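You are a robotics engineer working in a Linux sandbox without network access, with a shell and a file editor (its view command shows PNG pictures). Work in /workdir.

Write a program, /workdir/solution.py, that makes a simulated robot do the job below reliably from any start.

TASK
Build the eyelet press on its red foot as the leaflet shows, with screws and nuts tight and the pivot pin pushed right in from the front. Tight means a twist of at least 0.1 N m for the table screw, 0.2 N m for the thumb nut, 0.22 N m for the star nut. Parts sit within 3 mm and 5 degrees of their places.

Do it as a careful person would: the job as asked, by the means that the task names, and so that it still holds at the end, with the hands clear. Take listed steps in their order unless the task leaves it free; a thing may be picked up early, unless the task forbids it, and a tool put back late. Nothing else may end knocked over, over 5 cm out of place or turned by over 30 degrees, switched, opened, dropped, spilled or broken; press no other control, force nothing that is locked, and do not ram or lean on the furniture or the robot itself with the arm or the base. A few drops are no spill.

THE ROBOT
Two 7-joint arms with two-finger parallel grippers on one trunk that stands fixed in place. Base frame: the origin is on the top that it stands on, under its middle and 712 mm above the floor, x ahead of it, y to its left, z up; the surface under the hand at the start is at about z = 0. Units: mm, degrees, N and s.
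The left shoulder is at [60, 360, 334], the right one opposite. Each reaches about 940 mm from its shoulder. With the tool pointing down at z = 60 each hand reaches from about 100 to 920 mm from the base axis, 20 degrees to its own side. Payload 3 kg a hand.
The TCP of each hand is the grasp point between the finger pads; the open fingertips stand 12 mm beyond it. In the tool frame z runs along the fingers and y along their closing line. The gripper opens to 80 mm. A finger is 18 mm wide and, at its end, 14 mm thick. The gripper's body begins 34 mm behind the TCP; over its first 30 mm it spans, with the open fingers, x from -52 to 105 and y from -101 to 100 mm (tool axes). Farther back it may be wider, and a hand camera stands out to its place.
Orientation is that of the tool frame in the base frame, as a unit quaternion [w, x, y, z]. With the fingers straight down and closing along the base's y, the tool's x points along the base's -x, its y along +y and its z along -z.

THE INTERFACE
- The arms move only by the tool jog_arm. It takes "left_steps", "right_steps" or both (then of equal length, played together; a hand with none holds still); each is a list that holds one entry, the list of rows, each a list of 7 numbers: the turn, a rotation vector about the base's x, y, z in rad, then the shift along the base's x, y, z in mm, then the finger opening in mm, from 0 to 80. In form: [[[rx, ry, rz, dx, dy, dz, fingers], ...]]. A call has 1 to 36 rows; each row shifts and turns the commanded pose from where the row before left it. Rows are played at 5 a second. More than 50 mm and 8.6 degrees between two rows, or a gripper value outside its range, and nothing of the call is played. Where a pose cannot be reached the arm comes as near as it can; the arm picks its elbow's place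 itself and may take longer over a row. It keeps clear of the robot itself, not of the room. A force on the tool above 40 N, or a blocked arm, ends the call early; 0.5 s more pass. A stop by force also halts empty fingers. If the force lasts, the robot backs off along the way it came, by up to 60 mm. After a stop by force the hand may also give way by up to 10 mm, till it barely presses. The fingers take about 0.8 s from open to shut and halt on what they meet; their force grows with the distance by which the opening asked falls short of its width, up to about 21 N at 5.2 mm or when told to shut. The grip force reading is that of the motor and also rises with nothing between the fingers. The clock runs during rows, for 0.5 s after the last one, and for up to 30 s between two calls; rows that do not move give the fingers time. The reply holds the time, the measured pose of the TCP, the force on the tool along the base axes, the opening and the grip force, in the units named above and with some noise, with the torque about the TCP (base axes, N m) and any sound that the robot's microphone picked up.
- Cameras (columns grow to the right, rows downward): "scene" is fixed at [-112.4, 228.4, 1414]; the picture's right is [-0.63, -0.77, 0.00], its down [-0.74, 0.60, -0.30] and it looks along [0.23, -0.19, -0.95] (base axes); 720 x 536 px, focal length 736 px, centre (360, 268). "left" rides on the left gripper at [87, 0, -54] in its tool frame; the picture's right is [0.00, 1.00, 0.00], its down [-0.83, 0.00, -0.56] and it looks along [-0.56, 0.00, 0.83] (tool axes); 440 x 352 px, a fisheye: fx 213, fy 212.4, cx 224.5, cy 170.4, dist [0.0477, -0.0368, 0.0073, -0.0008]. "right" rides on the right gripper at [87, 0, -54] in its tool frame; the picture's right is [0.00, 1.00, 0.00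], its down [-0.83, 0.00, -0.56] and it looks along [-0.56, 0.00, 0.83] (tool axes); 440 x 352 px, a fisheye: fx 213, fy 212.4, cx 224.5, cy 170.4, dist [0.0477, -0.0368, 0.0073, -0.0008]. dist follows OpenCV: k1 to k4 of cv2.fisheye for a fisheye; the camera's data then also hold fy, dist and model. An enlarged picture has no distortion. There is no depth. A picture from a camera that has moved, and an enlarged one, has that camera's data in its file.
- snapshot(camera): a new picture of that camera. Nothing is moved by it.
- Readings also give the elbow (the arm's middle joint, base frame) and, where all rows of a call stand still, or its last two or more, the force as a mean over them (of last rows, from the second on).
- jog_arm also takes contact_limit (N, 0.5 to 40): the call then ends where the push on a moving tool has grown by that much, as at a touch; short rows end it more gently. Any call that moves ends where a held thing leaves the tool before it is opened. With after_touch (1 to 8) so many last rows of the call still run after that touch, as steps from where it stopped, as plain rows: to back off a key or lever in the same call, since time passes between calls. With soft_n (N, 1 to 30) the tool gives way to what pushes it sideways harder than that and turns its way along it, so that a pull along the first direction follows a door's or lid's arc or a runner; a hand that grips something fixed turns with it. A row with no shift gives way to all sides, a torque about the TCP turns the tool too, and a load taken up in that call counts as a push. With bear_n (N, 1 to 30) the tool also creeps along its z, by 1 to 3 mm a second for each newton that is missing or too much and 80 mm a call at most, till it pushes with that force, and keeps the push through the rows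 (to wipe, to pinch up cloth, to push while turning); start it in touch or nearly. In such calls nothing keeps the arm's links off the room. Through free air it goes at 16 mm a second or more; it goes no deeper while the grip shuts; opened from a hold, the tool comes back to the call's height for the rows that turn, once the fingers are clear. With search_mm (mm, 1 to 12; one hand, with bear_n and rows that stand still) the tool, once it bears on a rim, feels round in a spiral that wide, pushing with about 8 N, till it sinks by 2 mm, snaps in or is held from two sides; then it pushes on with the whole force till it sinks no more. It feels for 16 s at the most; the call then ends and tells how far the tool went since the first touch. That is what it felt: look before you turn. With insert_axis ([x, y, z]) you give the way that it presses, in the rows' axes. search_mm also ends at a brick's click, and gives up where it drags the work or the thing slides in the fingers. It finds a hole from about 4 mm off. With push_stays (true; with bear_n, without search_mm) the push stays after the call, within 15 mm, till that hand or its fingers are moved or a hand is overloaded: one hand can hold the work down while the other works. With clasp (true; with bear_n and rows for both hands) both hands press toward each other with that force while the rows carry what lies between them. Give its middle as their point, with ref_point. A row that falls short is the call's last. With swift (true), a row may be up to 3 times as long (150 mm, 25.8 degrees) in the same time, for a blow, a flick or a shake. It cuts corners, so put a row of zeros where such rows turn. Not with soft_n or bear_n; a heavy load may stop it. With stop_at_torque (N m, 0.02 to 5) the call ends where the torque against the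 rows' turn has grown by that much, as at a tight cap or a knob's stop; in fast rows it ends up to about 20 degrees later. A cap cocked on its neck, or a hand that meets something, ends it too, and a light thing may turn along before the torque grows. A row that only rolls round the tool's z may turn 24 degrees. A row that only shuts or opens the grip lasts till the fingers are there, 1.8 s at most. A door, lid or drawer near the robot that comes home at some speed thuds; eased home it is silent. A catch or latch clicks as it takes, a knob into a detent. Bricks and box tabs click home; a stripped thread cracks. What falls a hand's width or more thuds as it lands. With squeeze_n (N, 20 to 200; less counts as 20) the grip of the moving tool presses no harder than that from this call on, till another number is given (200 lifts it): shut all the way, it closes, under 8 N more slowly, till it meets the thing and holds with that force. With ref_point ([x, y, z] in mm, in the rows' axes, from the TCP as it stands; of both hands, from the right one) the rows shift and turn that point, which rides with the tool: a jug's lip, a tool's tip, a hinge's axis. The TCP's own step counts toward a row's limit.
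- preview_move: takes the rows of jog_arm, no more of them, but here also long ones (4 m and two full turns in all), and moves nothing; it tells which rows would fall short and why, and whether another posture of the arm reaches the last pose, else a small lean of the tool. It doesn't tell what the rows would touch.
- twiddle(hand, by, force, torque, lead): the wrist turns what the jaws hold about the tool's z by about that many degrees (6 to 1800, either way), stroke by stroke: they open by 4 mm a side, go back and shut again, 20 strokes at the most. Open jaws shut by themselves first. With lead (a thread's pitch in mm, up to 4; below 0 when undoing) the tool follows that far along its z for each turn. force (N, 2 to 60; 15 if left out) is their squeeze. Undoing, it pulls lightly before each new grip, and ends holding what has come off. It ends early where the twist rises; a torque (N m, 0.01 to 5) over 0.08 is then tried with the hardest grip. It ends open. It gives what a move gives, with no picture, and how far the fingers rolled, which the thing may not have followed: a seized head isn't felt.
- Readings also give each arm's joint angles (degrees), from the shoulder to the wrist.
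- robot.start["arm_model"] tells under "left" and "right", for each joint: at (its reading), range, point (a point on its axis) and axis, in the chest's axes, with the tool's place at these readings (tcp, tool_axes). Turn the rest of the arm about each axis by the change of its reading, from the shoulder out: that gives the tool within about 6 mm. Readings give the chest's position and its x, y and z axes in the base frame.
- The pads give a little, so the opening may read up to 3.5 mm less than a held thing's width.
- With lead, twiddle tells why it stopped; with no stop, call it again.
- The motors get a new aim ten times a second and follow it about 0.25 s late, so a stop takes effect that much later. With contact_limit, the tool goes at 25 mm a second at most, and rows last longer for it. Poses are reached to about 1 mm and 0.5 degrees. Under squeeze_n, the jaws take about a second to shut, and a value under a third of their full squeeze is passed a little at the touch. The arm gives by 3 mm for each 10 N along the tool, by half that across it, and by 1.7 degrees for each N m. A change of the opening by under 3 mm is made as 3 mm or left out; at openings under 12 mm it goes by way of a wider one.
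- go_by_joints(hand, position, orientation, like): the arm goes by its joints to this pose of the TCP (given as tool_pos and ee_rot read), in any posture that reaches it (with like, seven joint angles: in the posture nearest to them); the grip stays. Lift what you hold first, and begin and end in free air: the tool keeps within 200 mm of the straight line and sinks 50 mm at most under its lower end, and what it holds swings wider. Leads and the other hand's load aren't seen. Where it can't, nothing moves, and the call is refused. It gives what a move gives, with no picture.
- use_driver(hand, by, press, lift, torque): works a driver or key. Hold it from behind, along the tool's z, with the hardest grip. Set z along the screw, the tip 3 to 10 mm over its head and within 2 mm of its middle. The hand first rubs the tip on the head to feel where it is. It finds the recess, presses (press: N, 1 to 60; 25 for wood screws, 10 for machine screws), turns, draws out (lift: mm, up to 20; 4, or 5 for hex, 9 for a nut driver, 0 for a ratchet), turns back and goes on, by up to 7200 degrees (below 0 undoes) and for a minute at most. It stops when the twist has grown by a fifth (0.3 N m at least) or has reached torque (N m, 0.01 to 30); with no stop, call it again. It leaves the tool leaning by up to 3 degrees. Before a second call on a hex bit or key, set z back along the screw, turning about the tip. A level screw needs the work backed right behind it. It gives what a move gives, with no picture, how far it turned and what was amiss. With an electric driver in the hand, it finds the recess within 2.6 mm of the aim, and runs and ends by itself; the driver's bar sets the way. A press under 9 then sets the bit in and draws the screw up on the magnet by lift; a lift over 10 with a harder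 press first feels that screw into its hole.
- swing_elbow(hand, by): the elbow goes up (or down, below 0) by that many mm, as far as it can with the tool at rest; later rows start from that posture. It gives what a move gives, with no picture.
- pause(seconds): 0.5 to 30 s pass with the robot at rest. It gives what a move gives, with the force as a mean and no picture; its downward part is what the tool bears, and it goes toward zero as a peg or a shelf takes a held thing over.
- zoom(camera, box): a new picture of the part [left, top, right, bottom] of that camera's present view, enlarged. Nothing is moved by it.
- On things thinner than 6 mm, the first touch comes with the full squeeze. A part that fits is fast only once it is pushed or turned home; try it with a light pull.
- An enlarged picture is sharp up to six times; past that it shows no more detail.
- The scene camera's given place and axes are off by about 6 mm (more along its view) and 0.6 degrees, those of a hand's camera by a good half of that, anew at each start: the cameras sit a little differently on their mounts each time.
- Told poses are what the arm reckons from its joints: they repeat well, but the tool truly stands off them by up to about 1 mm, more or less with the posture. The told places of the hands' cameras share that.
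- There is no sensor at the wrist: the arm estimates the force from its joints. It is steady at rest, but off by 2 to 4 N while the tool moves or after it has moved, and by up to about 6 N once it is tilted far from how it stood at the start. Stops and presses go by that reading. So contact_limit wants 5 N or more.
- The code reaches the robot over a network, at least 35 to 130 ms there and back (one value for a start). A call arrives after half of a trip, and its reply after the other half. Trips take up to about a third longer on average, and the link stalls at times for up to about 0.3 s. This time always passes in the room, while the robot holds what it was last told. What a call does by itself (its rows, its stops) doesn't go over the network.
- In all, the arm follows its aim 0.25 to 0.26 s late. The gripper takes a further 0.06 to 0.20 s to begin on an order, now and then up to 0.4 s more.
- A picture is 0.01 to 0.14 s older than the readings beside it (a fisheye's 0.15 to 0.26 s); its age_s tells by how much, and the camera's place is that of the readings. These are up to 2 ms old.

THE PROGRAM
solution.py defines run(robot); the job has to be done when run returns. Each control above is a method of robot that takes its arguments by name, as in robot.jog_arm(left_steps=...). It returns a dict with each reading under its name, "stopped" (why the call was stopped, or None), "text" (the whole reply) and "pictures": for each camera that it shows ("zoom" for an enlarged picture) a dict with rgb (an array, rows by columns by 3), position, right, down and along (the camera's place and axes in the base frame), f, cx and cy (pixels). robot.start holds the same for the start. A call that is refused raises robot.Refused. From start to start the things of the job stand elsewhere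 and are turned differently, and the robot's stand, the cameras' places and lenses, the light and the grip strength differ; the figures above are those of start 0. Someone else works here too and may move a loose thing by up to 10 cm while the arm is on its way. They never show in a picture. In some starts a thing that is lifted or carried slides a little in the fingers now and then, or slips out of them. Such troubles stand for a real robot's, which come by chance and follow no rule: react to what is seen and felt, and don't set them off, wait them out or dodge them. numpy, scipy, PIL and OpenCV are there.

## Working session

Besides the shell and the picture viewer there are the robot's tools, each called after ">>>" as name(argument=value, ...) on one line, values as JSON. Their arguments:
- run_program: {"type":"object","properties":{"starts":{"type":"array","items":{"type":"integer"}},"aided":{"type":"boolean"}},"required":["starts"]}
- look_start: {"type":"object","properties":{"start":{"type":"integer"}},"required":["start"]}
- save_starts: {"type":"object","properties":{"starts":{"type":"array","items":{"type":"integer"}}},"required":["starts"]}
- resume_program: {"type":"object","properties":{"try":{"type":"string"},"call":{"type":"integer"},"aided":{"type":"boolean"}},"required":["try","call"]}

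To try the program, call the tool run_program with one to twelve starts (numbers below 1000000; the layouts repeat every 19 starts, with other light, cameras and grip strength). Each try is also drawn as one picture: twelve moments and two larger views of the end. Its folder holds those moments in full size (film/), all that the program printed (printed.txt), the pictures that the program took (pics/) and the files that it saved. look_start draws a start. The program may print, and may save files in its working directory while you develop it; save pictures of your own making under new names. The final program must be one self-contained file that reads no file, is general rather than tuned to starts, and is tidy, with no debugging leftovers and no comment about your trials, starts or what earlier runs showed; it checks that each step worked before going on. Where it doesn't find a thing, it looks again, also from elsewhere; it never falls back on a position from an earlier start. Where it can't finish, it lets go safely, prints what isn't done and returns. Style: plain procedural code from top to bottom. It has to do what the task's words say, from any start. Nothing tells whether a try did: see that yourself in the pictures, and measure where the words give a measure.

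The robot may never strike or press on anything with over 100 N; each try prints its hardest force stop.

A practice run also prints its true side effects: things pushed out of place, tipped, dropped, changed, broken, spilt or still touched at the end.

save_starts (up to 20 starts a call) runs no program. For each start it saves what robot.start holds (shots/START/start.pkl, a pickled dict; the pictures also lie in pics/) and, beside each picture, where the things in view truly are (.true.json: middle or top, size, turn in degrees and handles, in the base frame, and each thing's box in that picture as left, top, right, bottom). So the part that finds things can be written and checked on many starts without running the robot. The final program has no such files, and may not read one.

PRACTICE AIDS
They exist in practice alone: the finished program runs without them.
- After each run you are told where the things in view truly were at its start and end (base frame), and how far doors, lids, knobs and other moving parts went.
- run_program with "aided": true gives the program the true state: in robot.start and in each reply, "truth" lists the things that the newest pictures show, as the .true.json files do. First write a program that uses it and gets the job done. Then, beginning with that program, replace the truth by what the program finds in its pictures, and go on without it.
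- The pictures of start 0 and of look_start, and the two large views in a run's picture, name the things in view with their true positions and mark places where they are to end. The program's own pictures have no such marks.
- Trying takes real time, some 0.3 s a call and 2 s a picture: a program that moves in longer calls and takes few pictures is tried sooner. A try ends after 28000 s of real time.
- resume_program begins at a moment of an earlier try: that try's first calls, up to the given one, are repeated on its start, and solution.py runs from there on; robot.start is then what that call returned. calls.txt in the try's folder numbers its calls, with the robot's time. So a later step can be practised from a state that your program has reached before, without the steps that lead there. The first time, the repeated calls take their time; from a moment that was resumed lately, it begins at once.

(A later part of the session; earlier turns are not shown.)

```bash
cd /workdir && grep -h "leant\|REFUSED" runs/074_*/log.txt | cut -c1-200; tail -qn1 runs/074_*/log.txt; echo; grep -n -B7 -A3 "TROUBLE mount spring" runs/074_start141/log.txt | cut -c1-330; echo; grep -n -B5 -A3 -i "force on\|above 40\|over 40" runs/074_start143/log.txt | cut -c1-300; echo ; grep -n -B6 -A2 "TROUBLE mount spring" runs/073_start133/log.txt | cut -c1-330
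```

```text
[1552 2394s] real 2223 cpu 185
[1839 2918s] real 2710 cpu 299
[1486 2316s] real 2163 cpu 238
[1450 2282s] real 2094 cpu 238
[1328 2158s] real 1949 cpu 161
[2126 3186s] real 2824 cpu 262

547-[1326 2067s]    fit spring [368]  d [-0.23 -0.15  0.  ] [ 0.   -0.    0.01] score 0.45 sight 1.00
548-[1328 2073s]    fit spring [369]  d [0.88 0.16 0.02] [ 0.   -0.   -0.01] score 0.46 sight 1.00
549-[1333 2080s]    fit spring [370] hold d [-0.09 -0.08 -0.  ] [ 0.01 -0.01  0.  ] score 0.46 sight 0.58
550-[1335 2088s] take spring <right tilt 0 cost 1 4 wait -45 at (262.8 135.5 22.0 | 14.7 0.0 0.0) top [263. 135. 167.]>  -> None cpu 0.2
551-[1335 2088s] MARK held spring
552-[1336 2091s]   > go_by_joints heard: thud / stopped (right hand): the held thing left the tool; the commanded pose is now the measured one
553-[1336 2091s] bring right <24> [(0.0 0.0 0.0 | 0.0 0.0 0.0)] 25.00 RAISED Blocked('the right arm was stopped on its way')
554:[1336 2091s] TROUBLE mount spring the right arm was stopped on its way
555-[1336 2091s] MARK trouble
556-[1423 2122s]    fit tray [377, 402, 418, 435]  d [-0.18 -0.06 -0.  ] [0.   0.   0.03] score 0.60 sight 3.43
557-[1423 2122s]    fit driver [373, 388, 399, 415, 432]  d [ 0.64  0.62 -0.  ] [ 0.    0.   -0.02] score 0.56 sight 5.00

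55-[150 158s] bring right [[0 (333.9 64.7 20.0 | -89.7 0.0 -0.0)] [0 (333.9 64.7 20.0 | 90.3 -0.0 0.0)]] [(0.0 0.0 0.0 | 0.0 0.0 0.0)] 25.00  -> <right tilt 15 cost 1 0 wait -45 at (333.7 64.8 35.6 | 90.3 15.1 0.0) top [334.  65. 161.]> cpu 0.3
56-[153 160s]    fit table [95] hold d [ 0.42  0.08 -0.02] [-0.03  0.19  0.02] score 0.70 sight 0.79
57-[153 160s]    fit table [94, 95] hold d [ 0.48  0.1  -0.  ] [-0.04  0.04  0.01] score 0.76 sight 1.59
58-[154 160s]    fit foot [94, 95, 96]  d [0.14 0.08 0.03] [0.   0.   0.05] score 0.57 sight 0.43
59-[155 161s] aim right table (-0.0 0.0 0.0 | 180.0 0.0 0.0) [-0. -0. -1.]  -> (333.9 65.3 35.6 | -89.7 -15.1 -180.0) cpu 0.3
60:[156 163s]   > jog_arm stopped in row 5 (right hand): the force on the tool changed by as much as was asked; the commanded pose now lies on the row's line, as far along as the tool got
61-[156 163s] push_home right table (333.9 65.3 35.6 | -89.7 -15.1 -180.0) [-0. -0. -1.]  -> True cpu 0.0
62-[156 163s] left 0.17424552828539674
63-[161 171s]    fit table [97, 98]  d [0.35 0.04 0.3 ] [0.07 0.12 0.26] score 0.82 sight 2.00
--
75-[182 209s]    fit foot [103, 104, 105]  d [0.4  0.2  0.02] [0.   0.   0.03] score 0.47 sight 0.42
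76-[186 214s] aim right screw1 (0.0 0.0 0.0 | -120.0 0.0 0.0) [-0. -0. -1.]  -> (334.0 92.7 42.8 | -29.7 -0.1 179.9) cpu 0.3
77-[188 214s]    fit table [106, 107]  d [ 0.73 -0.06  0.02] [-0.    0.    0.15] score 0.75 sight 1.30
78-[188 214s]    off [ 0.26 -0.26  0.  ]
79-[191 218s]    probe (0, 0) [-0.1   0.08 -2.03]
80:[193 221s]   > jog_arm stopped in row 8 (right hand): the force on the tool changed by as much as was asked; the commanded pose now lies on the row's line, as far along as the tool got
81-[193 221s]    probe (0, 0) [-0.15  0.23  0.27]
82-[193 221s] set_screw_in right screw1 (334.0 92.7 42.8 | -29.7 -0.1 179.9)  -> True cpu 0.1
83-[193 221s] left 0.27440038888237694
--
96-[226 276s]    fit foot [114, 115, 116]  d [0.73 0.02 0.01] [ 0.   -0.   -0.02] score 0.54 sight 0.49
97-[228 279s] aim left screw2 (0.0 0.0 0.0 | 45.0 0.0 0.0) [-0. -0. -1.]  -> (334.4 37.0 43.2 | 135.3 -0.0 180.0) cpu 0.3
98-[230 279s]    fit table [117, 118]  d [0.78 0.55 0.02] [-0.  -0.   0.2] score 0.70 sight 1.12
99-[230 279s]    off [0.16 0.53 0.  ]
100-[236 287s]    probe (0, 0) [ 0.34  0.02 -2.31]
101:[238 290s]   > jog_arm stopped in row 9 (left hand): the force on the tool changed by as much as was asked; the commanded pose now lies on the row's line, as far along as the tool got
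102-[238 290s]    probe (0, 0) [-0.33 -0.47  0.19]
103-[238 290s] set_screw_in left screw2 (334.4 37.0 43.2 | 135.3 -0.0 180.0)  -> True cpu 0.1
104-[238 290s] left 0.1883671139017764
105-[243 299s]    fit screw2 [119, 120]  d [ 0.64 -0.06 -0.25] [-0.01  0.11  0.  ] score 0.52 sight 1.18
106-[243 299s] MARK mount screw2
107-[243 299s] <left tilt 0 cost 3 0 wait -45 at (334.0 36.7 41.0 | -29.7 0.0 0.0) top [334.  37. 166.]> 120
108-[249 312s]    fit foot [121, 122]  d [0.6  0.04 0.01] [ 0.   -0.   -0.03] score 0.57 sight 0.43
109:[252 319s]   > jog_arm stopped in row 21 (left hand): the force on the tool passed its limit at 40 N (the readings are from after the stop); the commanded pose is now the measured one
110-[256 325s]    stroke 120 0.00
111-[257 327s]    height 5.7 5.7
112-[260 332s]    stroke 120 -0.04
--
149-[337 446s]    fit screw2 [127] hold d [-0.03  0.02 -0.22] [-0. -0.  0.] score 0.31 sight 0.24
150-[337 446s]    height -0.0 -0.2
151-[341 453s] MARK run_down screw2
152-[341 453s] <right tilt 0 cost 1 0 wait -45 at (333.7 92.7 41.0 | -109.7 0.0 -0.0) top [334.  93. 166.]> 240
153-[351 491s]    fit foot [130, 131]  d [ 0.32 -0.28 -0.  ] [ 0.   -0.   -0.02] score 0.43 sight 0.14
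154:[353 498s]   > jog_arm stopped in row 22 (right hand): the force on the tool changed by as much as was asked; the commanded pose now lies on the row's line, as far along as the tool got
155-[357 505s]    stroke 241 0.13
156-[358 508s]    height 5.3 5.3
157-[362 514s]    stroke 240 0.00
--
192-[441 673s]    fit driver [144] hold d [-0.1  -0.13  0.  ] [ 0.07 -0.05  0.  ] score 0.56 sight 0.79
193-[441 673s] SLID driver (0.1 -0.1 0.8 | 0.0 -0.8 0.0)
194-[442 676s] bring right <24> [(0.0 0.0 0.0 | 0.0 0.0 0.0) (0.0 0.0 0.0 | 0.0 0.0 50.0) (0.0 0.0 0.0 | 0.0 0.0 100.0) (0.0 0.0 0.0 | 0.0 0.0 150.0) (0.0 0.0 0.0 | 0.0 0.0 -160.0)] 40  -> <right tilt -90 cost 3 0 wait -45 at (333.5 92.8 212.9 | 165.3 -0.2 -0.3) top [333.  93. 313.]> cpu 1.7
195-[452 683s] TIP 149 [ -0.66  -0.06 181.73]
196-[454 683s]    fit foot [150, 151]  d [ 0.42 -0.25 -0.01] [-0.   -0.   -0.15] score 0.52 sight 0.86
197:[460 693s]   > jog_arm stopped in row 7 (right hand): the force on the tool changed by as much as was asked; the commanded pose now lies on the row's line, as far along as the tool got
198-[460 693s] longer -0.824689017078498
199-[472 703s] TIP 156 [ -0.36  -0.6  180.9 ]
200-[474 703s]    fit foot [157, 158]  d [ 0.45 -0.17 -0.  ] [-0.   -0.   -0.11] score 0.51 sight 0.80
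201:[480 712s]   > jog_arm stopped in row 4 (right hand): the force on the tool changed by as much as was asked; the commanded pose now lies on the row's line, as far along as the tool got
202-[487 721s]    turns [0.   0.   0.11 0.2  0.11 0.28 0.39 0.54] 32.5
203-[489 728s] MARK drive screw1
204-[493 734s]    fit driver [159] hold d [0.49 0.23 0.33] [-0.12  0.3   0.  ] score 0.52 sight 0.79
205-[494 737s] bring right <24> [(0.0 0.0 0.0 | 0.0 0.0 0.0) (0.0 0.0 0.0 | 0.0 0.0 50.0) (0.0 0.0 0.0 | 0.0 0.0 100.0) (0.0 0.0 0.0 | 0.0 0.0 150.0) (0.0 0.0 0.0 | 0.0 0.0 -160.0)] 40  -> <right tilt -90 cost 5 0 wait -45 at (334.0 36.7 212.9 | -119.7 0.1 0.2) top [334.  37. 313.]> cpu 0.4
206-[504 744s] TIP 164 [ -0.08   0.19 180.91]
207-[506 744s]    fit foot [165, 166]  d [-0.   -0.37 -0.  ] [-0.    0.    0.07] score 0.56 sight 0.72
208:[512 753s]   > jog_arm stopped in row 8 (right hand): the force on the tool changed by as much as was asked; the commanded pose now lies on the row's line, as far along as the tool got
209-[512 753s] longer -0.003283890602659767
210-[524 764s] TIP 171 [ -0.63   0.2  180.9 ]
211-[526 764s]    fit foot [172, 173]  d [-0.28 -0.23 -0.01] [-0.    0.    0.07] score 0.57 sight 0.73
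212:[532 772s]   > jog_arm stopped in row 6 (right hand): the force on the tool changed by as much as was asked; the commanded pose now lies on the row's line, as far along as the tool got
213-[544 789s]    turns [ 0.    0.    0.08 -0.1  -0.03 -0.04  0.08 -0.1   0.03  0.18  0.11  0.49  0.44] 32.5
214-[546 796s] MARK drive screw2
215-[546 796s] meeting 0.020171253461105782 1 [ 30.05 -30.12  -1.9  150.8   53.77  49.03  85.  ] [ 23.02 -32.79   3.14 146.74  52.44  55.98 -91.  ]
--
219-[565 827s]    fit driver [177, 176] hold d [ 0.57  0.13 -0.2 ] [-0.04  0.61 -0.02] score 0.50 sight 1.65
220-[567 832s] hand_over right (-16.3 -0.1 0.9 | 179.9 -0.0 180.0) 26.20  -> None cpu 0.5
221-[570 836s]    fit driver [178] hold d [0.1  0.03 1.81] [0.01 0.5  0.07] score 0.62 sight 0.80
222-[570 836s]    fit driver [178] hold d [ 0.13  0.01 -0.  ] [ 0.   -0.06  0.03] score 0.60 sight 0.73
223-[571 842s] bring left <16>  -> <left tilt -1 cost 1 0 wait -45 at (200.0 -7.9 13.5 | -75.6 3.0 0.0) top [200.  -8. 158.]> cpu 0.2
224:[572 845s]   > jog_arm stopped in row 14 (left hand): the force on the tool changed by as much as was asked; the commanded pose now lies on the row's line, as far along as the tool got
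225-[577 855s]    fit driver [179, 180]  d [ 0.73 -0.04 -0.01] [0.   0.   0.03] score 0.48 sight 2.00
226-[577 855s] set_down left <16>  -> None cpu 0.4
227-[577 855s] MARK put_back driver
--
235-[598 905s] bring left <24> [(0.0 0.0 0.0 | 0.0 0.0 0.0)] 26.50  -> <left tilt 30 cost 1 0 wait 30 at (334.4 64.0 45.1 | -44.7 29.9 -0.0) top [334.  64. 172.]> cpu 0.3
236-[601 906s]    fit anvil [186] hold d [0.16 0.12 0.31] [-0.02  0.2   0.  ] score 0.53 sight 0.39
237-[601 906s]    fit anvil [185, 186] hold d [0.18 0.16 0.  ] [-0.03  0.01  0.  ] score 0.54 sight 0.78
238-[602 906s]    fit foot [185, 186, 187]  d [1.24 0.49 0.02] [ 0.   -0.    0.06] score 0.40 sight 0.08
239-[607 912s] aim left anvil (-0.0 0.0 0.0 | 45.0 0.0 0.0) [-0. -0. -1.]  -> (335.6 64.2 45.1 | 135.3 -29.9 -179.9) cpu 0.3
240:[608 916s]   > jog_arm stopped in row 15 (left hand): the force on the tool changed by as much as was asked; the commanded pose now lies on the row's line, as far along as the tool got
241-[608 916s] push_home left anvil (335.6 64.2 45.1 | 135.3 -29.9 -179.9) [-0. -0. -1.]  -> True cpu 0.0
242-[608 916s] left 0.0664046090531798
243-[613 925s]    fit anvil [188, 189]  d [ 1.09  0.7  -0.91] [ 0.46  0.87 -0.04] score 0.85 sight 1.18
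--
251-[624 976s]    fit guide [191]  d [-0.09  0.88 -0.02] [-0.   -0.    0.05] score 0.63 sight 1.00
252-[628 982s]    fit guide [192] hold d [-0.26  0.2  -0.01] [-0.02  0.13  0.01] score 0.48 sight 0.69
253-[630 990s] take guide <right tilt -15 cost 9 23 wait -80 at (84.3 207.6 15.7 | 86.6 -15.0 -0.0) top [139. 153. 157.]>  -> None cpu 0.2
254-[635 998s]    fit guide [193] hold d [ 0.11  0.06 -0.29] [-0.01 -0.05  0.02] score 0.57 sight 0.69
255-[636 1005s] bring right <65>  -> <right tilt -15 cost 1 0 wait -80 at (460.2 -420.3 16.5 | 90.0 -15.2 -0.0) top [ 460. -420.  162.]> cpu 0.5
256:[637 1008s]   > jog_arm stopped in row 16 (right hand): the force on the tool changed by as much as was asked; the commanded pose now lies on the row's line, as far along as the tool got
257-[642 1018s]    fit guide [194, 195]  d [ 0.03 -0.52  0.03] [ 0.   -0.   -1.02] score 0.61 sight 2.00
258-[642 1018s] set_down right <65>  -> None cpu 0.7
259-[642 1018s] plan_move guide <dict> [[0 (334.2 5.7 20.0 | -89.7 0.0 -0.0)]] [(0.0 0.0 0.0 | 0.0 0.0 0.0)] 26.50 <function firm at 0x7fca0472e980> 36  -> <right tilt 30 cost 1 14 wait -80 at (468.4 -421.5 16.9 | -1.0 29.9 -0.0) top [ 468. -421.  162.]> cpu 8.0
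--
266-[660 1063s] bring right [[0 (334.2 5.7 20.0 | -89.7 0.0 -0.0)]] [(0.0 0.0 0.0 | 0.0 0.0 0.0)] 26.50  -> <right tilt 30 cost 2 0 wait -80 at (334.1 14.2 37.0 | 90.3 29.7 0.0) top [334.  14. 163.]> cpu 0.1
267-[663 1065s]    fit guide [201] hold d [-0.01 -0.07  0.13] [ 0.01  0.11 -0.03] score 0.69 sight 0.62
268-[663 1065s]    fit guide [200, 201] hold d [ 0.01 -0.14  0.  ] [ 0.01  0.01 -0.04] score 0.72 sight 1.24
269-[664 1065s]    fit foot [200, 201, 202]  d [-0.24  0.08  0.01] [ 0.    0.   -0.01] score 0.41 sight 0.26
270-[671 1073s] aim right guide (0.0 0.0 -0.0 | -0.0 0.0 -0.0) [-0. -0. -1.]  -> (333.8 14.3 37.0 | -89.7 -29.7 180.0) cpu 0.3
271:[672 1077s]   > jog_arm stopped in row 15 (right hand): the force on the tool changed by as much as was asked; the commanded pose now lies on the row's line, as far along as the tool got
272-[672 1077s] push_home right guide (333.8 14.3 37.0 | -89.7 -29.7 180.0) [-0. -0. -1.]  -> True cpu 0.0
273-[672 1077s] left -0.06874386130602517
274-[677 1086s]    fit guide [203, 204]  d [-0.53  0.18 -0.18] [-0.07 -0.27  0.12] score 0.70 sight 1.62
--
303-[812 1237s] bring left <24> [(0.0 0.0 4.5 | 0.0 0.0 0.0)] 20.50  -> <left tilt -0 cost 3 0 wait -45 at (334.1 2.1 48.9 | 120.3 -0.1 0.0) top [334.   2. 154.]> cpu 0.3
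304-[815 1238s]    fit thumb [284] hold d [ 0.05  0.06 -0.87] [-0.    0.16  0.  ] score 0.41 sight 0.57
305-[815 1238s]    fit thumb [283, 284] hold d [-0.14 -0.01 -0.  ] [ 0.01 -0.01 -0.  ] score 0.42 sight 1.24
306-[816 1238s]    fit foot [283, 284, 285]  d [-0.29 -0.65  0.01] [ 0.   -0.    0.07] score 0.62 sight 0.83
307-[824 1248s] aim left thumb (0.0 0.0 0.0 | -150.0 0.0 0.0) [-0. -0. -1.]  -> (333.9 1.3 48.9 | -59.6 0.0 180.0) cpu 0.3
308:[825 1250s]   > jog_arm stopped in row 6 (left hand): the force on the tool changed by as much as was asked; the commanded pose now lies on the row's line, as far along as the tool got
309-[825 1250s] push_home left thumb (333.9 1.3 48.9 | -59.6 0.0 180.0) [-0. -0. -1.]  -> True cpu 0.0
310-[825 1250s] left 6.564820187991209
311-[830 1258s]    fit thumb [286, 287]  d [ 0.13 -0.4  -0.6 ] [ 0.43 -0.08 -0.01] score 0.66 sight 2.00
--
457-[1155 1802s] bring right <24> [(0.0 0.0 0.0 | 0.0 0.0 0.0)] 25.50  -> <right tilt -15 cost 0 0 wait 30 at (334.9 -52.7 116.8 | 135.3 -14.8 -0.0) top [335. -53. 182.]> cpu 0.2
458-[1158 1803s]    fit collar [337] hold d [ 0.02 -0.04  0.12] [0.02 0.29 0.  ] score 0.71 sight 0.60
459-[1158 1803s]    fit collar [336, 337] hold d [ 0.16 -0.05  0.02] [0.01 0.03 0.  ] score 0.75 sight 1.15
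460-[1159 1803s]    fit foot [336, 337, 338]  d [-0.46 -0.06 -0.01] [0.   0.   0.09] score 0.34 sight 0.19
461-[1166 1811s] aim right collar (0.0 0.0 0.0 | -135.0 0.0 0.0) [-0. -0. -1.]  -> (334.5 -52.7 116.8 | -44.6 14.8 180.0) cpu 0.3
462:[1167 1815s]   > jog_arm stopped in row 15 (right hand): the force on the tool changed by as much as was asked; the commanded pose now lies on the row's line, as far along as the tool got
463-[1167 1815s] push_home right collar (334.5 -52.7 116.8 | -44.6 14.8 180.0) [-0. -0. -1.]  -> True cpu 0.0
464-[1167 1815s] left 1.0880115293773258
465-[1172 1821s]    fit collar [339, 340]  d [-0.41 -0.17  0.77] [-1.78 -0.3   0.01] score 0.79 sight 1.60
--
476-[1193 1862s] bring left <24> [(0.0 0.0 0.0 | 0.0 0.0 0.0)] 85.50  -> <left tilt -0 cost 1 0 wait -45 at (333.6 64.3 140.7 | -89.7 -0.1 -0.1) top [334.  64. 266.]> cpu 0.3
477-[1196 1863s]    fit ram [346] hold d [0.03 0.12 0.13] [-0.04  0.01  0.  ] score 0.46 sight 0.70
478-[1196 1863s]    fit ram [345, 346] hold d [0.13 0.16 0.  ] [-0.05  0.    0.  ] score 0.48 sight 0.70
479-[1197 1863s]    fit arm [345, 346, 347]  d [0.82 0.06 0.06] [ 0.06  0.01 -0.34] score 0.38 sight 1.05
480-[1201 1868s] aim left ram (0.0 0.0 0.0 | 0.0 0.0 -0.0) [-0. -0. -1.]  -> (334.4 64.1 140.0 | 90.0 0.7 -179.9) cpu 0.3
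481:[1203 1878s]   > jog_arm stopped in row 9 (left hand): the force on the tool changed by as much as was asked; the commanded pose now lies on the row's line, as far along as the tool got
482-[1203 1878s] push_home left ram (334.4 64.1 140.0 | 90.0 0.7 -179.9) [-0. -0. -1.]  -> True cpu 0.0
483-[1203 1878s] left -1.8228321668478316
484-[1208 1887s]    fit ram [348, 349]  d [ 0.01 -0.01 -0.65] [-1.65  0.77  0.  ] score 0.49 sight 0.51
--
493-[1228 1928s] bring left [[0 (334.5 -52.3 110.0 | -89.7 0.0 -0.0)] [0 (334.5 -52.3 110.0 | -29.7 0.0 0.0)] [0 (334.5 -52.3 110.0 | 30.3 -0.0 0.0)] [0 (334.5 -52.3 110.0 | 90.3 -0.0 0.0)] [0 (334.5 -52.3 110.0 | 150.3 -0.0 -0.0)] [0 (334.5 -52.3 110.0 | -149.7 0.0 -0.0)]] [(0.0 0.0 3.0 | 0.0 0.0 0
494-[1231 1930s]    fit star [355] hold d [ 0.09  0.14 -0.1 ] [-0.02  0.18  0.  ] score 0.63 sight 1.00
495-[1231 1930s]    fit star [354, 355] hold d [-0.04  0.21 -0.  ] [-0.03  0.02  0.01] score 0.59 sight 2.00
496-[1232 1930s]    fit foot [354, 355, 356]  d [-0.03  0.12  0.  ] [-0. -0. -0.] score 0.47 sight 0.14
497-[1235 1934s] aim left star (0.0 0.0 0.0 | 120.0 0.0 0.0) [-0. -0. -1.]  -> (334.1 -52.6 128.5 | -149.7 -0.1 -180.0) cpu 0.3
498:[1236 1935s]   > jog_arm stopped in row 6 (left hand): the force on the tool changed by as much as was asked; the commanded pose now lies on the row's line, as far along as the tool got
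499-[1236 1935s] push_home left star (334.1 -52.6 128.5 | -149.7 -0.1 -180.0) [-0. -0. -1.]  -> True cpu 0.0
500-[1236 1935s] left 7.712613259350377
501-[1241 1941s]    fit star [357, 358]  d [-0.62 -0.12  0.24] [-0.1   0.56 -0.33] score 0.61 sight 2.00
--
565-[1374 2165s] bring left [[0 (334.1 14.4 145.0 | -89.7 0.0 -0.0)]] [(0.0 0.0 0.0 | 0.0 0.0 0.0)] 31.00  -> <left tilt 45 cost 1 0 wait 30 at (333.9 50.4 155.1 | -89.6 45.2 -0.0) top [334.  50. 226.]> cpu 0.2
566-[1377 2166s]    fit lever [374] hold d [-0.25  0.01 -1.07] [ 0.   -0.88 -0.01] score 0.63 sight 0.30
567-[1377 2166s]    fit lever [373, 374] hold d [-0.49  0.01 -0.03] [ 0.   -0.04 -0.01] score 0.64 sight 0.30
568-[1378 2166s]    fit arm [373, 374, 375]  d [-0.51  0.    0.02] [0.01 0.06 0.19] score 0.00 sight 0.00
569-[1386 2176s] aim left lever (0.0 -0.0 0.0 | 0.0 0.0 -0.0) [-0. -0. -1.]  -> (333.5 50.9 155.1 | 90.5 -45.2 -179.9) cpu 0.3
570:[1387 2177s]   > jog_arm stopped in row 5 (left hand): the force on the tool changed by as much as was asked; the commanded pose now lies on the row's line, as far along as the tool got
571-[1387 2177s]    stuck, left 23.9
572-[1388 2185s]   > jog_arm the left tool went since the first touch: [1.4, 0.0, -0.1] / stopped in row 5 (left hand): it sank and bears again, or is held from two sides; the commanded pose is now the measured one
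573-[1388 2185s]    pushed, left -0.8
574:[1389 2186s]   > jog_arm stopped in row 3 (left hand): the force on the tool changed by as much as was asked; the commanded pose now lies on the row's line, as far along as the tool got
575-[1389 2186s] push_home left lever (333.5 50.9 155.1 | 90.5 -45.2 -179.9) [-0. -0. -1.]  -> True cpu 0.0
576-[1389 2186s] left -0.7766871369042292
577-[1394 2193s]    fit lever [376, 377]  d [ 1.    0.   -0.42] [-0.61  0.29 -0.86] score 0.70 sight 1.67
--
586-[1411 2226s] bring left [[0 (321.4 14.4 145.0 | -89.7 0.0 -0.0)]] [(0.0 -41.0 0.0 | 0.0 0.0 0.0) (0.0 0.0 0.0 | 0.0 0.0 0.0)] 25  -> <left tilt -0 cost 6 0 wait 30 at (308.2 14.3 146.9 | 0.3 -0.0 0.0) top [267.  14. 192.]> cpu 0.1
587-[1414 2228s]    fit pin [383] hold d [-0.03 -0.06  0.18] [0.   0.14 0.03] score 0.46 sight 0.45
588-[1414 2228s]    fit pin [382, 383] hold d [ 0.08 -0.09  0.  ] [0.   0.   0.07] score 0.61 sight 0.90
589-[1415 2228s]    fit arm [382, 383, 384]  d [ 1.3   0.19 -0.1 ] [-0.07 -0.18 -0.3 ] score 0.55 sight 0.26
590-[1422 2236s] aim left pin (0.0 0.0 0.0 | 0.0 0.0 -0.0) [ 1.    0.01 -0.  ]  -> (309.1 14.8 146.8 | -179.9 0.2 -179.9) cpu 0.3
591:[1423 2241s]   > jog_arm stopped in row 23 (left hand): the force on the tool changed by as much as was asked; the commanded pose now lies on the row's line, as far along as the tool got
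592-[1423 2241s] push_home left pin (309.1 14.8 146.8 | -179.9 0.2 -179.9) [ 1.    0.01 -0.  ]  -> True cpu 0.0
593:[1424 2243s]   > jog_arm stopped in row 4 (left hand): the force on the tool changed by as much as was asked; the commanded pose now lies on the row's line, as far along as the tool got
594-[1424 2243s] left -0.6342000954535489
595-[1429 2250s]    fit pin [385, 386]  d [0.34 0.99 0.89] [ 0.03  0.38 -0.65] score 0.55 sight 0.56
596-[1429 2250s] MARK mount pin

463-[1070 1737s]    fit arm [264, 265]  d [-0.3  -0.95 -3.34] [-2.46 -0.27  0.06] score 0.59 sight 2.00
464-[1070 1737s] MARK mount arm
465-[1070 1737s] plan_move spring <dict> <24> [(0.0 0.0 0.0 | 0.0 0.0 0.0)] 25.00 <function firm at 0x7f90ec3928e0> 36  -> <left tilt 0 cost 6 6 wait -45 at (449.7 141.5 22.0 | -30.1 -0.0 0.0) top [450. 142. 307.]> cpu 3.8
466-[1078 1753s]    fit spring [266]  d [1.58 0.32 0.01] [-0.   -0.    0.01] score 0.53 sight 1.00
467-[1079 1760s]   > jog_arm stopped in row 34 (left hand): the force on the tool changed by as much as was asked; the commanded pose now lies on the row's line, as far along as the tool got
468-[1079 1760s] take spring <left tilt 0 cost 6 6 wait -45 at (449.7 141.5 22.0 | -30.1 -0.0 0.0) top [450. 142. 307.]> RAISED Blocked("the left hand was stopped: stopped in row 34 (left hand): the force on the tool changed by as much as was asked; the commanded pose now lies on the row's line, as far along as the tool got")
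469:[1079 1760s] TROUBLE mount spring the left hand was stopped: stopped in row 34 (left hand): the force on the tool changed by as much as was asked; the commanded pose now lies on the row's line, as far along as the tool got
470-[1079 1760s] MARK trouble
471-[1167 1802s]    fit tray [274, 291, 303, 317, 331]  d [-0.07 -0.21  0.02] [ 0.   -0.   -0.04] score 0.59 sight 4.29
```

```bash
cd /workdir && grep -n -B10 -A2 "TROUBLE" runs/074_start146/log.txt | cut -c1-240; grep -n -B10 -A2 "TROUBLE drive" runs/074_start141/log.txt | cut -c1-240
```

```text
63-[157 170s] push_home right table (334.0 -34.5 40.7 | -90.1 -15.7 -180.0) [-0. -0. -1.]  -> True cpu 0.0
64-[157 170s] left 0.026395179208684283
65-[162 179s]    fit table [97, 98]  d [ 0.08 -0.97  0.51] [-0.09  0.12  0.26] score 0.77 sight 2.00
66-[162 179s] MARK mount table
67-[162 179s] plan_move screw1 <dict> <24> [(0.0 0.0 0.0 | 0.0 0.0 0.0)] 25.00 <function firm at 0x7f52dd9c6980> 36  -> <left tilt 0 cost 1 1 wait -45 at (397.5 -248.4 35.0 | -96.3 0.0 0.0) top [ 398. -248.  160.]> cpu 0.5
68-[170 193s]    fit screw1 [99]  d [ 0.3   1.44 -0.  ] [-0.    0.    0.01] score 0.39 sight 0.62
69-[172 199s]    fit screw1 [100]  d [-0.11 -1.41  0.  ] [ 0. -0.  0.] score 0.45 sight 0.63
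70-[179 209s]    fit screw1 [101] hold d [0.11 0.02 0.  ] [0.   0.01 0.  ] score 0.34 sight 0.22
71-[181 216s]   > jog_arm heard: thud / stopped in row 23 (left hand): the held thing left the tool; the commanded pose is now the measured one
72-[181 216s] take screw1 <left tilt 0 cost 1 1 wait -45 at (397.5 -248.4 35.0 | -96.3 0.0 0.0) top [ 398. -248.  160.]> RAISED Blocked('the left hand was stopped: stopped in row 23 (left hand): the held thing left the tool; the commanded p
73:[181 216s] TROUBLE mount screw1 the left hand was stopped: stopped in row 23 (left hand): the held thing left the tool; the commanded pose is now the measured one
74-[181 216s] MARK trouble
75-[269 262s]    fit tray [109, 125, 137, 151, 165]  d [-0.18  0.17  0.  ] [ 0.   -0.   -0.04] score 0.55 sight 4.27
--
134-[376 450s]   > jog_arm stopped in row 9 (left hand): the force on the tool changed by as much as was asked; the commanded pose now lies on the row's line, as far along as the tool got
135-[376 450s]    probe [0.42 2.36] [0.37 1.81 2.62]
136-[381 457s]   > jog_arm stopped in row 8 (left hand): the force on the tool changed by as much as was asked; the commanded pose now lies on the row's line, as far along as the tool got
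137-[381 457s]    probe [-1.2   2.08] [-1.43  2.41  2.22]
138-[385 463s]   > jog_arm stopped in row 8 (left hand): the force on the tool changed by as much as was asked; the commanded pose now lies on the row's line, as far along as the tool got
139-[385 463s]    probe [-2.26  0.82] [-2.43  0.51  2.12]
140-[390 470s]   > jog_arm stopped in row 8 (left hand): the force on the tool changed by as much as was asked; the commanded pose now lies on the row's line, as far along as the tool got
141-[390 470s]    probe [-2.26 -0.82] [-2.43 -1.39  1.92]
142-[392 472s]   > jog_arm stopped in row 4 (left hand): the force on the tool changed by as much as was asked; the commanded pose now lies on the row's line, as far along as the tool got
143-[392 472s] set_screw_in left screw1 (334.8 -6.8 45.2 | 105.0 -15.1 180.0) RAISED Trouble('the hand met something while lining up')
144:[392 472s] TROUBLE mount screw1 the hand met something while lining up
145-[392 472s] MARK trouble
146-[397 483s]    fit screw1 [191] hold d [-0.14  0.09 -1.67] [-0.03 -0.15 -0.  ] score 0.20 sight 0.43
147-[397 483s]    fit screw1 [191] hold d [0.05 0.05 0.01] [-0.01  0.01 -0.  ] score 0.16 sight 0.42
148-[398 488s] bring left <64>  -> <left tilt 15 cost 33 0 wait -45 at (180.0 -99.9 29.2 | -45.0 15.1 0.0) top [ 180. -100.  154.]> cpu 1.0
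149-[404 501s]    fit screw1 [192, 193]  d [ 0.44  0.4  -0.  ] [-0.    0.    0.02] score 0.10 sight 2.00
150-[404 501s] set_down left <64> RAISED Trouble('the screw1 did not stay where it was put')
151:[404 501s] TROUBLE mount screw1 the screw1 did not stay where it was put
152-[404 501s] MARK trouble
153-[494 543s]    fit tray [201, 227, 243, 260]  d [0.02 0.09 0.  ] [0.   0.   0.09] score 0.61 sight 3.76
--
579-[1464 2220s] push_home right spring (334.5 -34.7 123.8 | 59.7 16.1 179.4) [-0. -0. -1.]  -> True cpu 0.0
580-[1464 2220s] left -0.8711959073156805
581-[1469 2226s]    fit spring [440, 441]  d [ 0.62  1.14 -3.16] [-0.22 -0.12  0.03] score 0.51 sight 1.39
582-[1469 2226s] MARK mount spring
583-[1469 2226s] plan_move collar <dict> <24> [(0.0 0.0 0.0 | 0.0 0.0 0.0)] 25.50 <function firm at 0x7f52dd9c6980> 36  -> <left tilt 0 cost 2 5 wait -45 at (455.6 107.6 13.2 | -30.1 0.0 -0.0) top [456. 108. 158.]> cpu 1.6
584-[1475 2239s]    fit collar [442]  d [-0.09 -0.04 -0.  ] [-0. -0.  0.] score 0.59 sight 1.00
585-[1477 2245s]    fit collar [443]  d [ 0.26  0.05 -0.01] [ 0.  0. -0.] score 0.62 sight 1.00
586-[1481 2251s]    fit collar [444] hold d [-0.02  0.12  0.  ] [-0.01  0.07  0.  ] score 0.76 sight 0.61
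587-[1483 2255s]   > jog_arm stopped in row 6 (left hand): the held thing left the tool; the commanded pose is now the measured one
588-[1483 2255s] take collar <left tilt 0 cost 2 5 wait -45 at (455.6 107.6 13.2 | -30.1 0.0 -0.0) top [456. 108. 158.]> RAISED Blocked('the left hand was stopped: stopped in row 6 (left hand): the held thing left the tool; the commanded po
589:[1483 2255s] TROUBLE mount collar the left hand was stopped: stopped in row 6 (left hand): the held thing left the tool; the commanded pose is now the measured one
590-[1483 2255s] MARK trouble
591-[1575 2300s]    fit tray [452, 468, 481, 496, 511]  d [ 0.05  0.12 -0.  ] [ 0.   -0.    0.05] score 0.60 sight 4.40
--
593-[1575 2300s]    fit spring [453, 512, 468, 482, 497]  d [ 0.09  0.98 -0.01] [-0. -0. -0.] score 0.50 sight 3.65
594-[1575 2300s]    fit star [464, 477, 446, 492, 507]  d [-0.07  0.07 -0.  ] [ 0.   -0.    0.11] score 0.64 sight 4.00
595-[1575 2300s]    fit lever [493, 508, 464, 447, 478]  d [-0.15  0.16 -0.  ] [0.   0.   0.01] score 0.55 sight 5.00
596-[1575 2300s] MARK search collar
597-[1575 2300s]    found collar (458.3 106.7 -1.1 | -0.0 0.0 -0.0) 0.68 0.46 0.45 0.38 0.38 0.36 0.36 0.35 0.28 0.27
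598-[1597 2344s]    found collar (458.1 106.9 -0.2 | -0.0 -0.0 -0.0) 0.59
599-[1597 2344s] EXAMINE collar [458.31 106.72   2.9 ] views 519 521 0.53 (458.1 106.8 0.0 | -0.0 -0.0 -0.0) 0.53 (457.9 107.2 0.0 | -0.1 0.0 -0.0)
600-[1597 2344s] RESULT collar ('(458.1 106.8 0.0 | -0.0 0.0 0.0)', array([458.09, 106.79,   4.  ]))
601-[1597 2344s] refresh  -> None cpu 9.8
602-[1608 2364s]    fit spring [522, 523]  d [ 1.29 -0.18  0.9 ] [-0.22  0.17  0.02] score 0.32 sight 1.51
603:[1608 2364s] TROUBLE mount spring the spring is not in its seat
604-[1608 2364s] MARK trouble
605-[1693 2406s]    fit tray [531, 547, 559, 573, 587]  d [-0.19  0.13  0.  ] [ 0.   -0.   -0.05] score 0.56 sight 4.26
192-[439 673s] bring right <24> [(0.0 0.0 0.0 | 0.0 0.0 0.0) (0.0 0.0 0.0 | 0.0 0.0 50.0) (0.0 0.0 0.0 | 0.0 0.0 100.0) (0.0 0.0 0.0 | 0.0 0.0 150.0) (0.0 0.0 0.0 | 0.0 0.0 -160.0)] 40  -> <right tilt -90 cost 1 0 wait -45 at (334.3 -6.8 21
193-[449 679s] TIP 147 [  2.69   1.1  181.21]
194-[451 679s]    fit foot [148, 149]  d [0.19 0.03 0.  ] [-0.   -0.    0.01] score 0.62 sight 0.81
195-[457 689s]   > jog_arm stopped in row 7 (right hand): the force on the tool changed by as much as was asked; the commanded pose now lies on the row's line, as far along as the tool got
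196-[457 689s] longer 0.8636279420274491
197-[469 700s] TIP 154 [  2.38   1.1  182.08]
198-[471 700s]    fit foot [155, 156]  d [ 0.28 -0.23 -0.  ] [-0.   -0.   -0.03] score 0.62 sight 0.80
199-[475 706s]   > jog_arm stopped in row 6 (right hand): the force on the tool changed by as much as was asked; the commanded pose now lies on the row's line, as far along as the tool got
200-[496 734s]    turns [ 0.    0.   -0.22 -0.1  -0.19 -0.22 -0.13 -0.17 -0.13 -0.08  0.17  0.12  0.27  0.44  0.18 -0.06  0.47  0.36  0.26 -0.04 -0.03 -0.02] 27.4
201-[502 751s] bring right <24> [(0.0 0.0 0.0 | 0.0 0.0 0.0) (0.0 0.0 0.0 | 0.0 0.0 50.0) (0.0 0.0 0.0 | 0.0 0.0 100.0) (0.0 0.0 0.0 | 0.0 0.0 150.0) (0.0 0.0 0.0 | 0.0 0.0 -160.0)] 40 RAISED Trouble('the driver has left the fingers')
202:[502 751s] TROUBLE drive screw1 the driver has left the fingers
203-[502 751s] MARK trouble
204-[504 754s]   > jog_arm heard: thud
```

```bash
cd /workdir && cat dev/drive.py dev/io.py dev/head.py; grep -h "turns" runs/07[234]_*/log.txt | cut -c1-220
```

```text
REAR, TIP_DOWN = frame((-80, 0, 0), tilt=90), frame((0, 0, 101), tilt=90)
SCREW_TWIST = .45


def leaves_rear_free(grip):
    return upright(grip) and hands_gap((grip, 33), (REAR, 33)) > 5


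def from_behind(hand):
    return state['held'][hand][1][2, 0] > .9


def get_driver():
    """Gives the hand that holds the driver from behind."""
    hand = holder('driver') or fetch('driver', [], suits=leaves_rear_free)
    if not from_behind(hand):
        mark('held driver')
        state['first grip'] = inv(state['held'][hand][1]), state['width'][hand]
        hand_over(hand, REAR, 33)
        mark('passed driver')
    return holder('driver')


def shaft_end(views):
    """The pixel at which the driver ends, from the edges that stay put in pictures with different backgrounds."""
    slopes = [sum(dot(slope, slope) for slope in (cv2.Sobel(view['tone'], cv2.CV_32F, *order) for order in ((1, 0), (0, 1))))
              / (4 * view['grain']) ** 2 for view in views]
    lasting = np.sqrt(np.sort(slopes, axis=0)[1])
    for least in (7, 10, 14, 5):
        mask = cv2.morphologyEx(np.uint8(lasting > least), cv2.MORPH_CLOSE, np.ones((1, 25)))
        count, labels, stats, _ = cv2.connectedComponentsWithStats(cv2.morphologyEx(mask, cv2.MORPH_OPEN, np.ones((41, 15))))
        if count > 1:
            rows, columns = np.nonzero(labels == 1 + stats[1:, cv2.CC_STAT_AREA].argmax())
            end = columns[rows < rows.min() + 20]
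            if 4.5 < len(end) / 20 * 245 / views[0]['f'] < 8.3:
                return np.array([np.median(end) + .5, rows.min() + 2])
    raise Trouble('the tip of the driver is not to be seen')


def see_tip(hand):
    """Sees how the driver, held from behind, leans in the fingers."""
    start, views, length = tool(hand), [], np.linalg.norm(carry(state['held'][hand][1], (101, 0, 0)))
    for shift in disc(30, sides=5):
        glide(hand, start @ frame((*shift, 0)), contact_limit=10)
        views += pictures(hand, carry(tool(hand), (0, 0, 181)), 55)
    eye = state['lens'][hand]['place'] @ state['mount'][hand]
    ray = unit(eye[:3, :3] @ np.r_[(shaft_end(views) - views[0]['centre']) / views[0]['f'], 1])
    ahead = -ray @ eye[:3, 3]
    tip = eye[:3, 3] + ray * (ahead + np.sqrt(length ** 2 + ahead ** 2 - eye[:3, 3] @ eye[:3, 3]))
    log('TIP', views[-1]['n'], tip)
    state['held'][hand] = 'driver', nudge([0, 0, 0, *np.degrees(np.cross(UP, tip / length))]) @ frame((0, 0, length - 101), tilt=-90)


def touch_with_tip(hand, place, within):
    """Lowers the upright driver onto a place; gives how far above it the tip seems to have stopped."""
    target = seen_shift(hand, 'foot', place[:3, 3]) @ place @ TIP_DOWN @ inv(state['held'][hand][1])
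    careful(hand, raised(target, 22))
    careful(hand, raised(target, within))
    line_up(hand, raised(target, within), .4)
    advance(hand, -UP, 2 * within + 2, 6)
    return (tool(hand) - target)[2, 3]


def turn_driver(hand):
    """Presses the bit on a screw's head and turns it, till the twist has grown or the wrist has had its turn. Tells which."""
    before = read(hand, 'ft_torque')[2]
    jog(hand, [STILL] * 5, bear_n=10)
    idle, twists = (before + read(hand, 'ft_torque')[2]) / 2, [0, 0]
    while len(twists) < 22 and np.mean(twists[-2:]) < SCREW_TWIST:
        jog(hand, [[0, 0, -np.radians(5), 0, 0, 0]] * 2 + [STILL] * 2, bear_n=10)
        twists.append(read(hand, 'ft_torque')[2] - idle)
    log('   turns', np.array(twists), read(hand, 'width'))
    jog(hand, [[0, 0, np.radians(2.5), 0, 0, 2]] * 6)
    return np.mean(twists[-2:]) >= SCREW_TWIST


def drive_once(name):
    """Sets the bit on a screw and gives it the wrist's whole turn at the most. Tells if the screw got tight."""
    hand, foot = get_driver(), state['things']['foot']
    head = foot @ frame((SEATS[name][1][0, 3], 0, 32))
    plan = bring(hand, [(0, head @ frame(yaw=yaw) @ TIP_DOWN) for yaw in ANY_WAY], [frame(roll=roll) for roll in range(0, 201, 50)], 40)
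    head = plan['place'] @ inv(TIP_DOWN)
    see_tip(hand)
    longer = touch_with_tip(hand, frame(carry(foot, (0, 16, 28)) - head[:3, 3]) @ head, 10)
    log('longer', longer)
    state['held'][hand] = 'driver', state['held'][hand][1] @ frame((longer, 0, 0))
    careful(hand, raised(tool(hand), 44), limit=20)
    careful(hand, raised(head, 40) @ TIP_DOWN @ inv(state['held'][hand][1]))
    see_tip(hand)
    touch_with_tip(hand, head, 3.5)
    tight = turn_driver(hand)
    careful(hand, raised(tool(hand), (plan['top'] - tool(hand))[2, 3]), 2, 20)
    return tight


def drive(name):
    """Tightens a screw that has been run down: the bit turns on the head till it drops in and the twist has grown."""
    if not any(drive_once(name) for _ in range(3)):
        raise Trouble(f'{name} did not get tight')


def put_back(name):
    """Lays the driver where it was taken from, or beside that place."""
    if name not in state['homes']:
        return
    home, others = state['homes'][name], cKDTree(points_of(without(state['things'], name)))
    strayed = (state['first seen'].get(name, home) - home)[:3, 3] * [1, 1, 0]
    home = frame(unit(strayed) * min(np.linalg.norm(strayed) / 2, 35)) @ home
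    if name in state['things'] and alike(state['things'][name], home, 30, 15):
        return
    places = [(np.hypot(*shift) / 3, frame((*shift, 0)) @ home) for shift in [(0, 0), *disc(30, sides=6), *disc(60, sides=8)]]
    goals = [(cost, place) for cost, place in places if others.query(points_of({name: place}))[0].min() > 3]
    goals.append((np.linalg.norm(strayed) / 3, state['homes'][name]))
    hand = holder(name) or fetch(name, goals)
    if from_behind(hand):
        hand_over(hand, *state['first grip'])
    try:
        set_down(holder(name), goals)
    except NoWay:
        put_aside(holder(name))
        set_down(fetch(name, goals), goals)
FLIP = np.diag([-1., 1, -1, 1])
STILL = [0.] * 6


def ask(control, **arguments):
    reply = getattr(state['robot'], control)(**arguments)
    state['reading'].update(reply)
    return reply


def read(hand, what):
    return np.array(state['reading'][f'{hand}_{what}'], float)


def tool(hand):
    pose = np.eye(4)
    pose[:3, :3] = Rotation.from_quat(np.roll(read(hand, 'ee_rot'), -1)).as_matrix()
    pose[:3, 3] = read(hand, 'tool_pos')
    return pose


def jog(hand, rows, **options):
    """Plays rows; those without an opening keep the last one. Gives the reason of a stop, if any."""
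    full = []
    for row in rows:
        state['opening'][hand] = row[6] if len(row) > 6 else state['opening'][hand]
        full.append([float(value) for value in (*row[:6], state['opening'][hand])])
    for index in range(0, len(full), 36):
        stopped = ask('jog_arm', **{hand + '_steps': [full[index:index + 36]]}, **options)['stopped']
        if stopped:
            return stopped
    return None


def glide(hand, target, step=25., rest=0, share=1., **options):
    """Moves the tool along a straight line, by the given share of the way."""
    change = share * difference(tool(hand), target)
    count = int(np.ceil(max(np.linalg.norm(change[3:]) / step, np.linalg.norm(change[:3]) / .12, 1)))
    return jog(hand, [change / count] * count + [STILL] * rest, **options)


def line_up(hand, target, within=.25, angle=.004):
    """Corrects the tool's pose in free air till it is at the target. The joints move in small jerks, so it asks less with each try."""
    for tries in range(12):
        miss, ease = difference(tool(hand), target), 1 + .13 * tries
        if np.linalg.norm(miss[3:] * [1, 1, .5]) < within * ease and np.linalg.norm(miss[:3]) < angle * ease:
            return
        if glide(hand, target, 4, 2, .6 if tries and np.linalg.norm(miss[3:]) < 1.5 else 1, contact_limit=8):
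            raise Trouble('the hand met something while lining up')


def set_fingers(hand, opening):
    if opening != state['opening'][hand]:
        jog(hand, [[*STILL, opening]] * 3)
"""Builds the eyelet press on its foot, step by step as the leaflet shows. Units: mm, degrees, N."""
from itertools import combinations, product

import cv2
import numpy as np
from scipy.optimize import least_squares
from scipy.sparse.csgraph import dijkstra
from scipy.spatial import cKDTree
from scipy.spatial.transform import Rotation

HANDS = ('left', 'right')
OTHER = {'left': 'right', 'right': 'left'}
state = {}


class Trouble(Exception):
    """A step did not work."""


class Blocked(Trouble):
    """An arm could not go the way that was planned."""


class NoWay(Trouble):
    """A thing cannot be set down where it is wanted with the grip that it is held in."""
[851 1063s]    turns [ 0.    0.   -0.07  0.01 -0.18 -0.09 -0.02 -0.02 -0.08 -0.16 -0.02 -0.07  0.1   0.2   0.3   0.48  0.59] 32.7
[904 1127s]    turns [0.   0.   0.15 0.14 0.13 0.07 0.27 0.26 0.31 0.49 0.67] 31.7
[534 766s]    turns [ 0.    0.   -0.05  0.11  0.    0.06 -0.02  0.02  0.02  0.15  0.18  0.35  0.28  0.64] 33.0
[592 837s]    turns [ 0.    0.   -0.12 -0.01 -0.05 -0.04  0.2   0.07  0.14  0.39  0.36  0.48  0.45] 33.6
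[666 922s]    turns [ 0.    0.    0.02 -0.08 -0.14  0.07 -0.01 -0.03  0.07  0.03  0.14  0.12  0.43  0.46  0.6 ] 32.8
[719 986s]    turns [ 0.    0.   -0.04 -0.01  0.02  0.13  0.05  0.3   0.16  0.23  0.4   0.63] 32.8
[504 744s]    turns [ 0.    0.    0.08 -0.15 -0.2  -0.14 -0.12 -0.05 -0.03  0.13  0.2   0.22  0.36  0.41  0.44  0.19  0.58  0.55] 33.0
[567 822s]    turns [ 0.    0.   -0.01 -0.22 -0.15 -0.2  -0.13 -0.07 -0.05 -0.15 -0.07 -0.1  -0.06  0.08  0.11  0.4   0.49  0.6 ] 33.0
[476 783s]    turns [ 0.    0.    0.04  0.01  0.05 -0.07  0.12  0.17  0.4   0.53] 32.7
[534 855s]    turns [ 0.    0.    0.07  0.05 -0.06 -0.04 -0.02  0.02 -0.05 -0.03  0.06  0.05  0.19  0.3   0.61] 32.7
[555 844s]    turns [ 0.    0.   -0.12  0.05 -0.04 -0.02 -0.07 -0.1   0.02  0.11  0.27  0.24  0.24  0.47  0.59] 32.5
[609 909s]    turns [ 0.    0.   -0.03 -0.06 -0.14 -0.24 -0.13 -0.22 -0.26 -0.18 -0.15  0.01  0.19  0.25  0.28  0.46  0.51] 32.5
[516 747s]    turns [ 0.    0.   -0.11 -0.1  -0.1  -0.09 -0.08  0.05  0.15  0.23  0.5   0.48] 32.3
[568 808s]    turns [0.   0.   0.09 0.12 0.15 0.26 0.34 0.52 0.59] 32.3
[506 748s]    turns [ 0.    0.    0.21 -0.1   0.15  0.05 -0.01  0.16  0.   -0.08  0.12  0.1   0.31  0.42  0.6 ] 32.9
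[567 822s]    turns [ 0.    0.   -0.13 -0.08 -0.01  0.03 -0.01  0.05  0.11  0.17  0.23  0.4   0.44  0.46  0.35  0.35  0.67] 32.9
[555 818s]    turns [ 0.    0.    0.12 -0.   -0.04 -0.06 -0.04  0.07  0.32  0.33  0.48  0.53] 32.5
[609 885s]    turns [ 0.    0.   -0.11 -0.06 -0.02 -0.06  0.14  0.16  0.24  0.31  0.36  0.57] 32.5
[636 866s]    turns [ 0.    0.    0.03  0.06  0.09 -0.04  0.11  0.03  0.07 -0.06  0.02  0.2   0.29  0.32  0.31  0.55  0.72] 33.2
[693 938s]    turns [ 0.    0.   -0.03 -0.01  0.01 -0.01 -0.05  0.01 -0.04 -0.02  0.12  0.21  0.26  0.41  0.41  0.5 ] 33.2
[608 829s]    turns [0.   0.   0.26 0.35 0.34 0.42 0.65] 32.8
[669 903s]    turns [ 0.    0.   -0.03  0.05  0.16 -0.09 -0.02  0.19 -0.08  0.   -0.03  0.08  0.22  0.33  0.43  0.39  0.73] 32.6
[619 850s]    turns [ 0.    0.    0.12 -0.03 -0.03  0.1   0.04 -0.    0.01  0.11  0.21  0.36  0.36  0.59] 32.9
[668 906s]    turns [ 0.    0.   -0.04 -0.04  0.08  0.1   0.22  0.3   0.62] 32.9
[818 1098s]    turns [ 0.    0.   -0.09 -0.09 -0.09 -0.11 -0.12 -0.07 -0.05 -0.08  0.05  0.04  0.13  0.28  0.5   0.56] 32.0
[882 1180s]    turns [ 0.    0.    0.    0.09  0.12  0.09  0.03 -0.04  0.03 -0.04  0.1   0.07  0.27  0.19  0.4   0.54] 32.0
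[572 798s]    turns [ 0.    0.    0.04  0.13  0.11  0.12  0.11 -0.03  0.14  0.14  0.21  0.18  0.23  0.12  0.06  0.09  0.02  0.18  0.06  0.14  0.09  0.14] 32.2
[641 885s]    turns [ 0.    0.   -0.11 -0.01  0.02  0.01  0.07 -0.05  0.04  0.03  0.06 -0.01 -0.1  -0.01  0.03  0.08 -0.02 -0.06  0.    0.05 -0.16 -0.14] 32.0
[705 963s]    turns [ 0.    0.    0.12  0.03 -0.02  0.06  0.02  0.02  0.01 -0.01 -0.11  0.11  0.02 -0.1  -0.09  0.03  0.16  0.41  0.26  0.48  0.8 ] 31.9
[760 1030s]    turns [ 0.    0.   -0.   -0.07  0.12  0.02 -0.07  0.02  0.03 -0.1   0.31  0.28  0.32  0.46  0.48] 31.7
[496 734s]    turns [ 0.    0.   -0.22 -0.1  -0.19 -0.22 -0.13 -0.17 -0.13 -0.08  0.17  0.12  0.27  0.44  0.18 -0.06  0.47  0.36  0.26 -0.04 -0.03 -0.02] 27.4
[722 1022s]    turns [ 0.    0.   -0.1  -0.18  0.38  0.45  0.31  0.62] 32.9
[781 1090s]    turns [ 0.    0.    0.09  0.13  0.03 -0.03  0.04 -0.02  0.07  0.05  0.11  0.27  0.31  0.31  0.47  0.79] 32.9
[591 770s]    turns [ 0.    0.   -0.07 -0.08  0.    0.1   0.02 -0.02  0.    0.21  0.34  0.37  0.62] 32.4
[650 840s]    turns [ 0.    0.    0.12  0.07  0.04  0.04 -0.07 -0.07  0.09  0.12  0.42  0.36  0.58] 32.4
[487 721s]    turns [0.   0.   0.11 0.2  0.11 0.28 0.39 0.54] 32.5
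[544 789s]    turns [ 0.    0.    0.08 -0.1  -0.03 -0.04  0.08 -0.1   0.03  0.18  0.11  0.49  0.44] 32.5
[499 746s]    turns [ 0.    0.    0.03 -0.11 -0.03  0.09  0.3   0.29  0.45  0.55] 32.5
[558 819s]    turns [ 0.    0.   -0.15 -0.15 -0.17 -0.21 -0.21 -0.21 -0.17 -0.21 -0.14 -0.14  0.02  0.15  0.15  0.2   0.56  0.69] 32.5
[922 1280s]    turns [ 0.    0.   -0.07 -0.07 -0.17 -0.11 -0.05  0.11  0.07  0.05  0.19  0.51  0.61] 32.8
[985 1360s]    turns [ 0.    0.   -0.17 -0.07 -0.01 -0.11 -0.06  0.04 -0.11  0.04  0.07  0.04  0.21  0.22  0.33  0.38  0.59] 32.8
```

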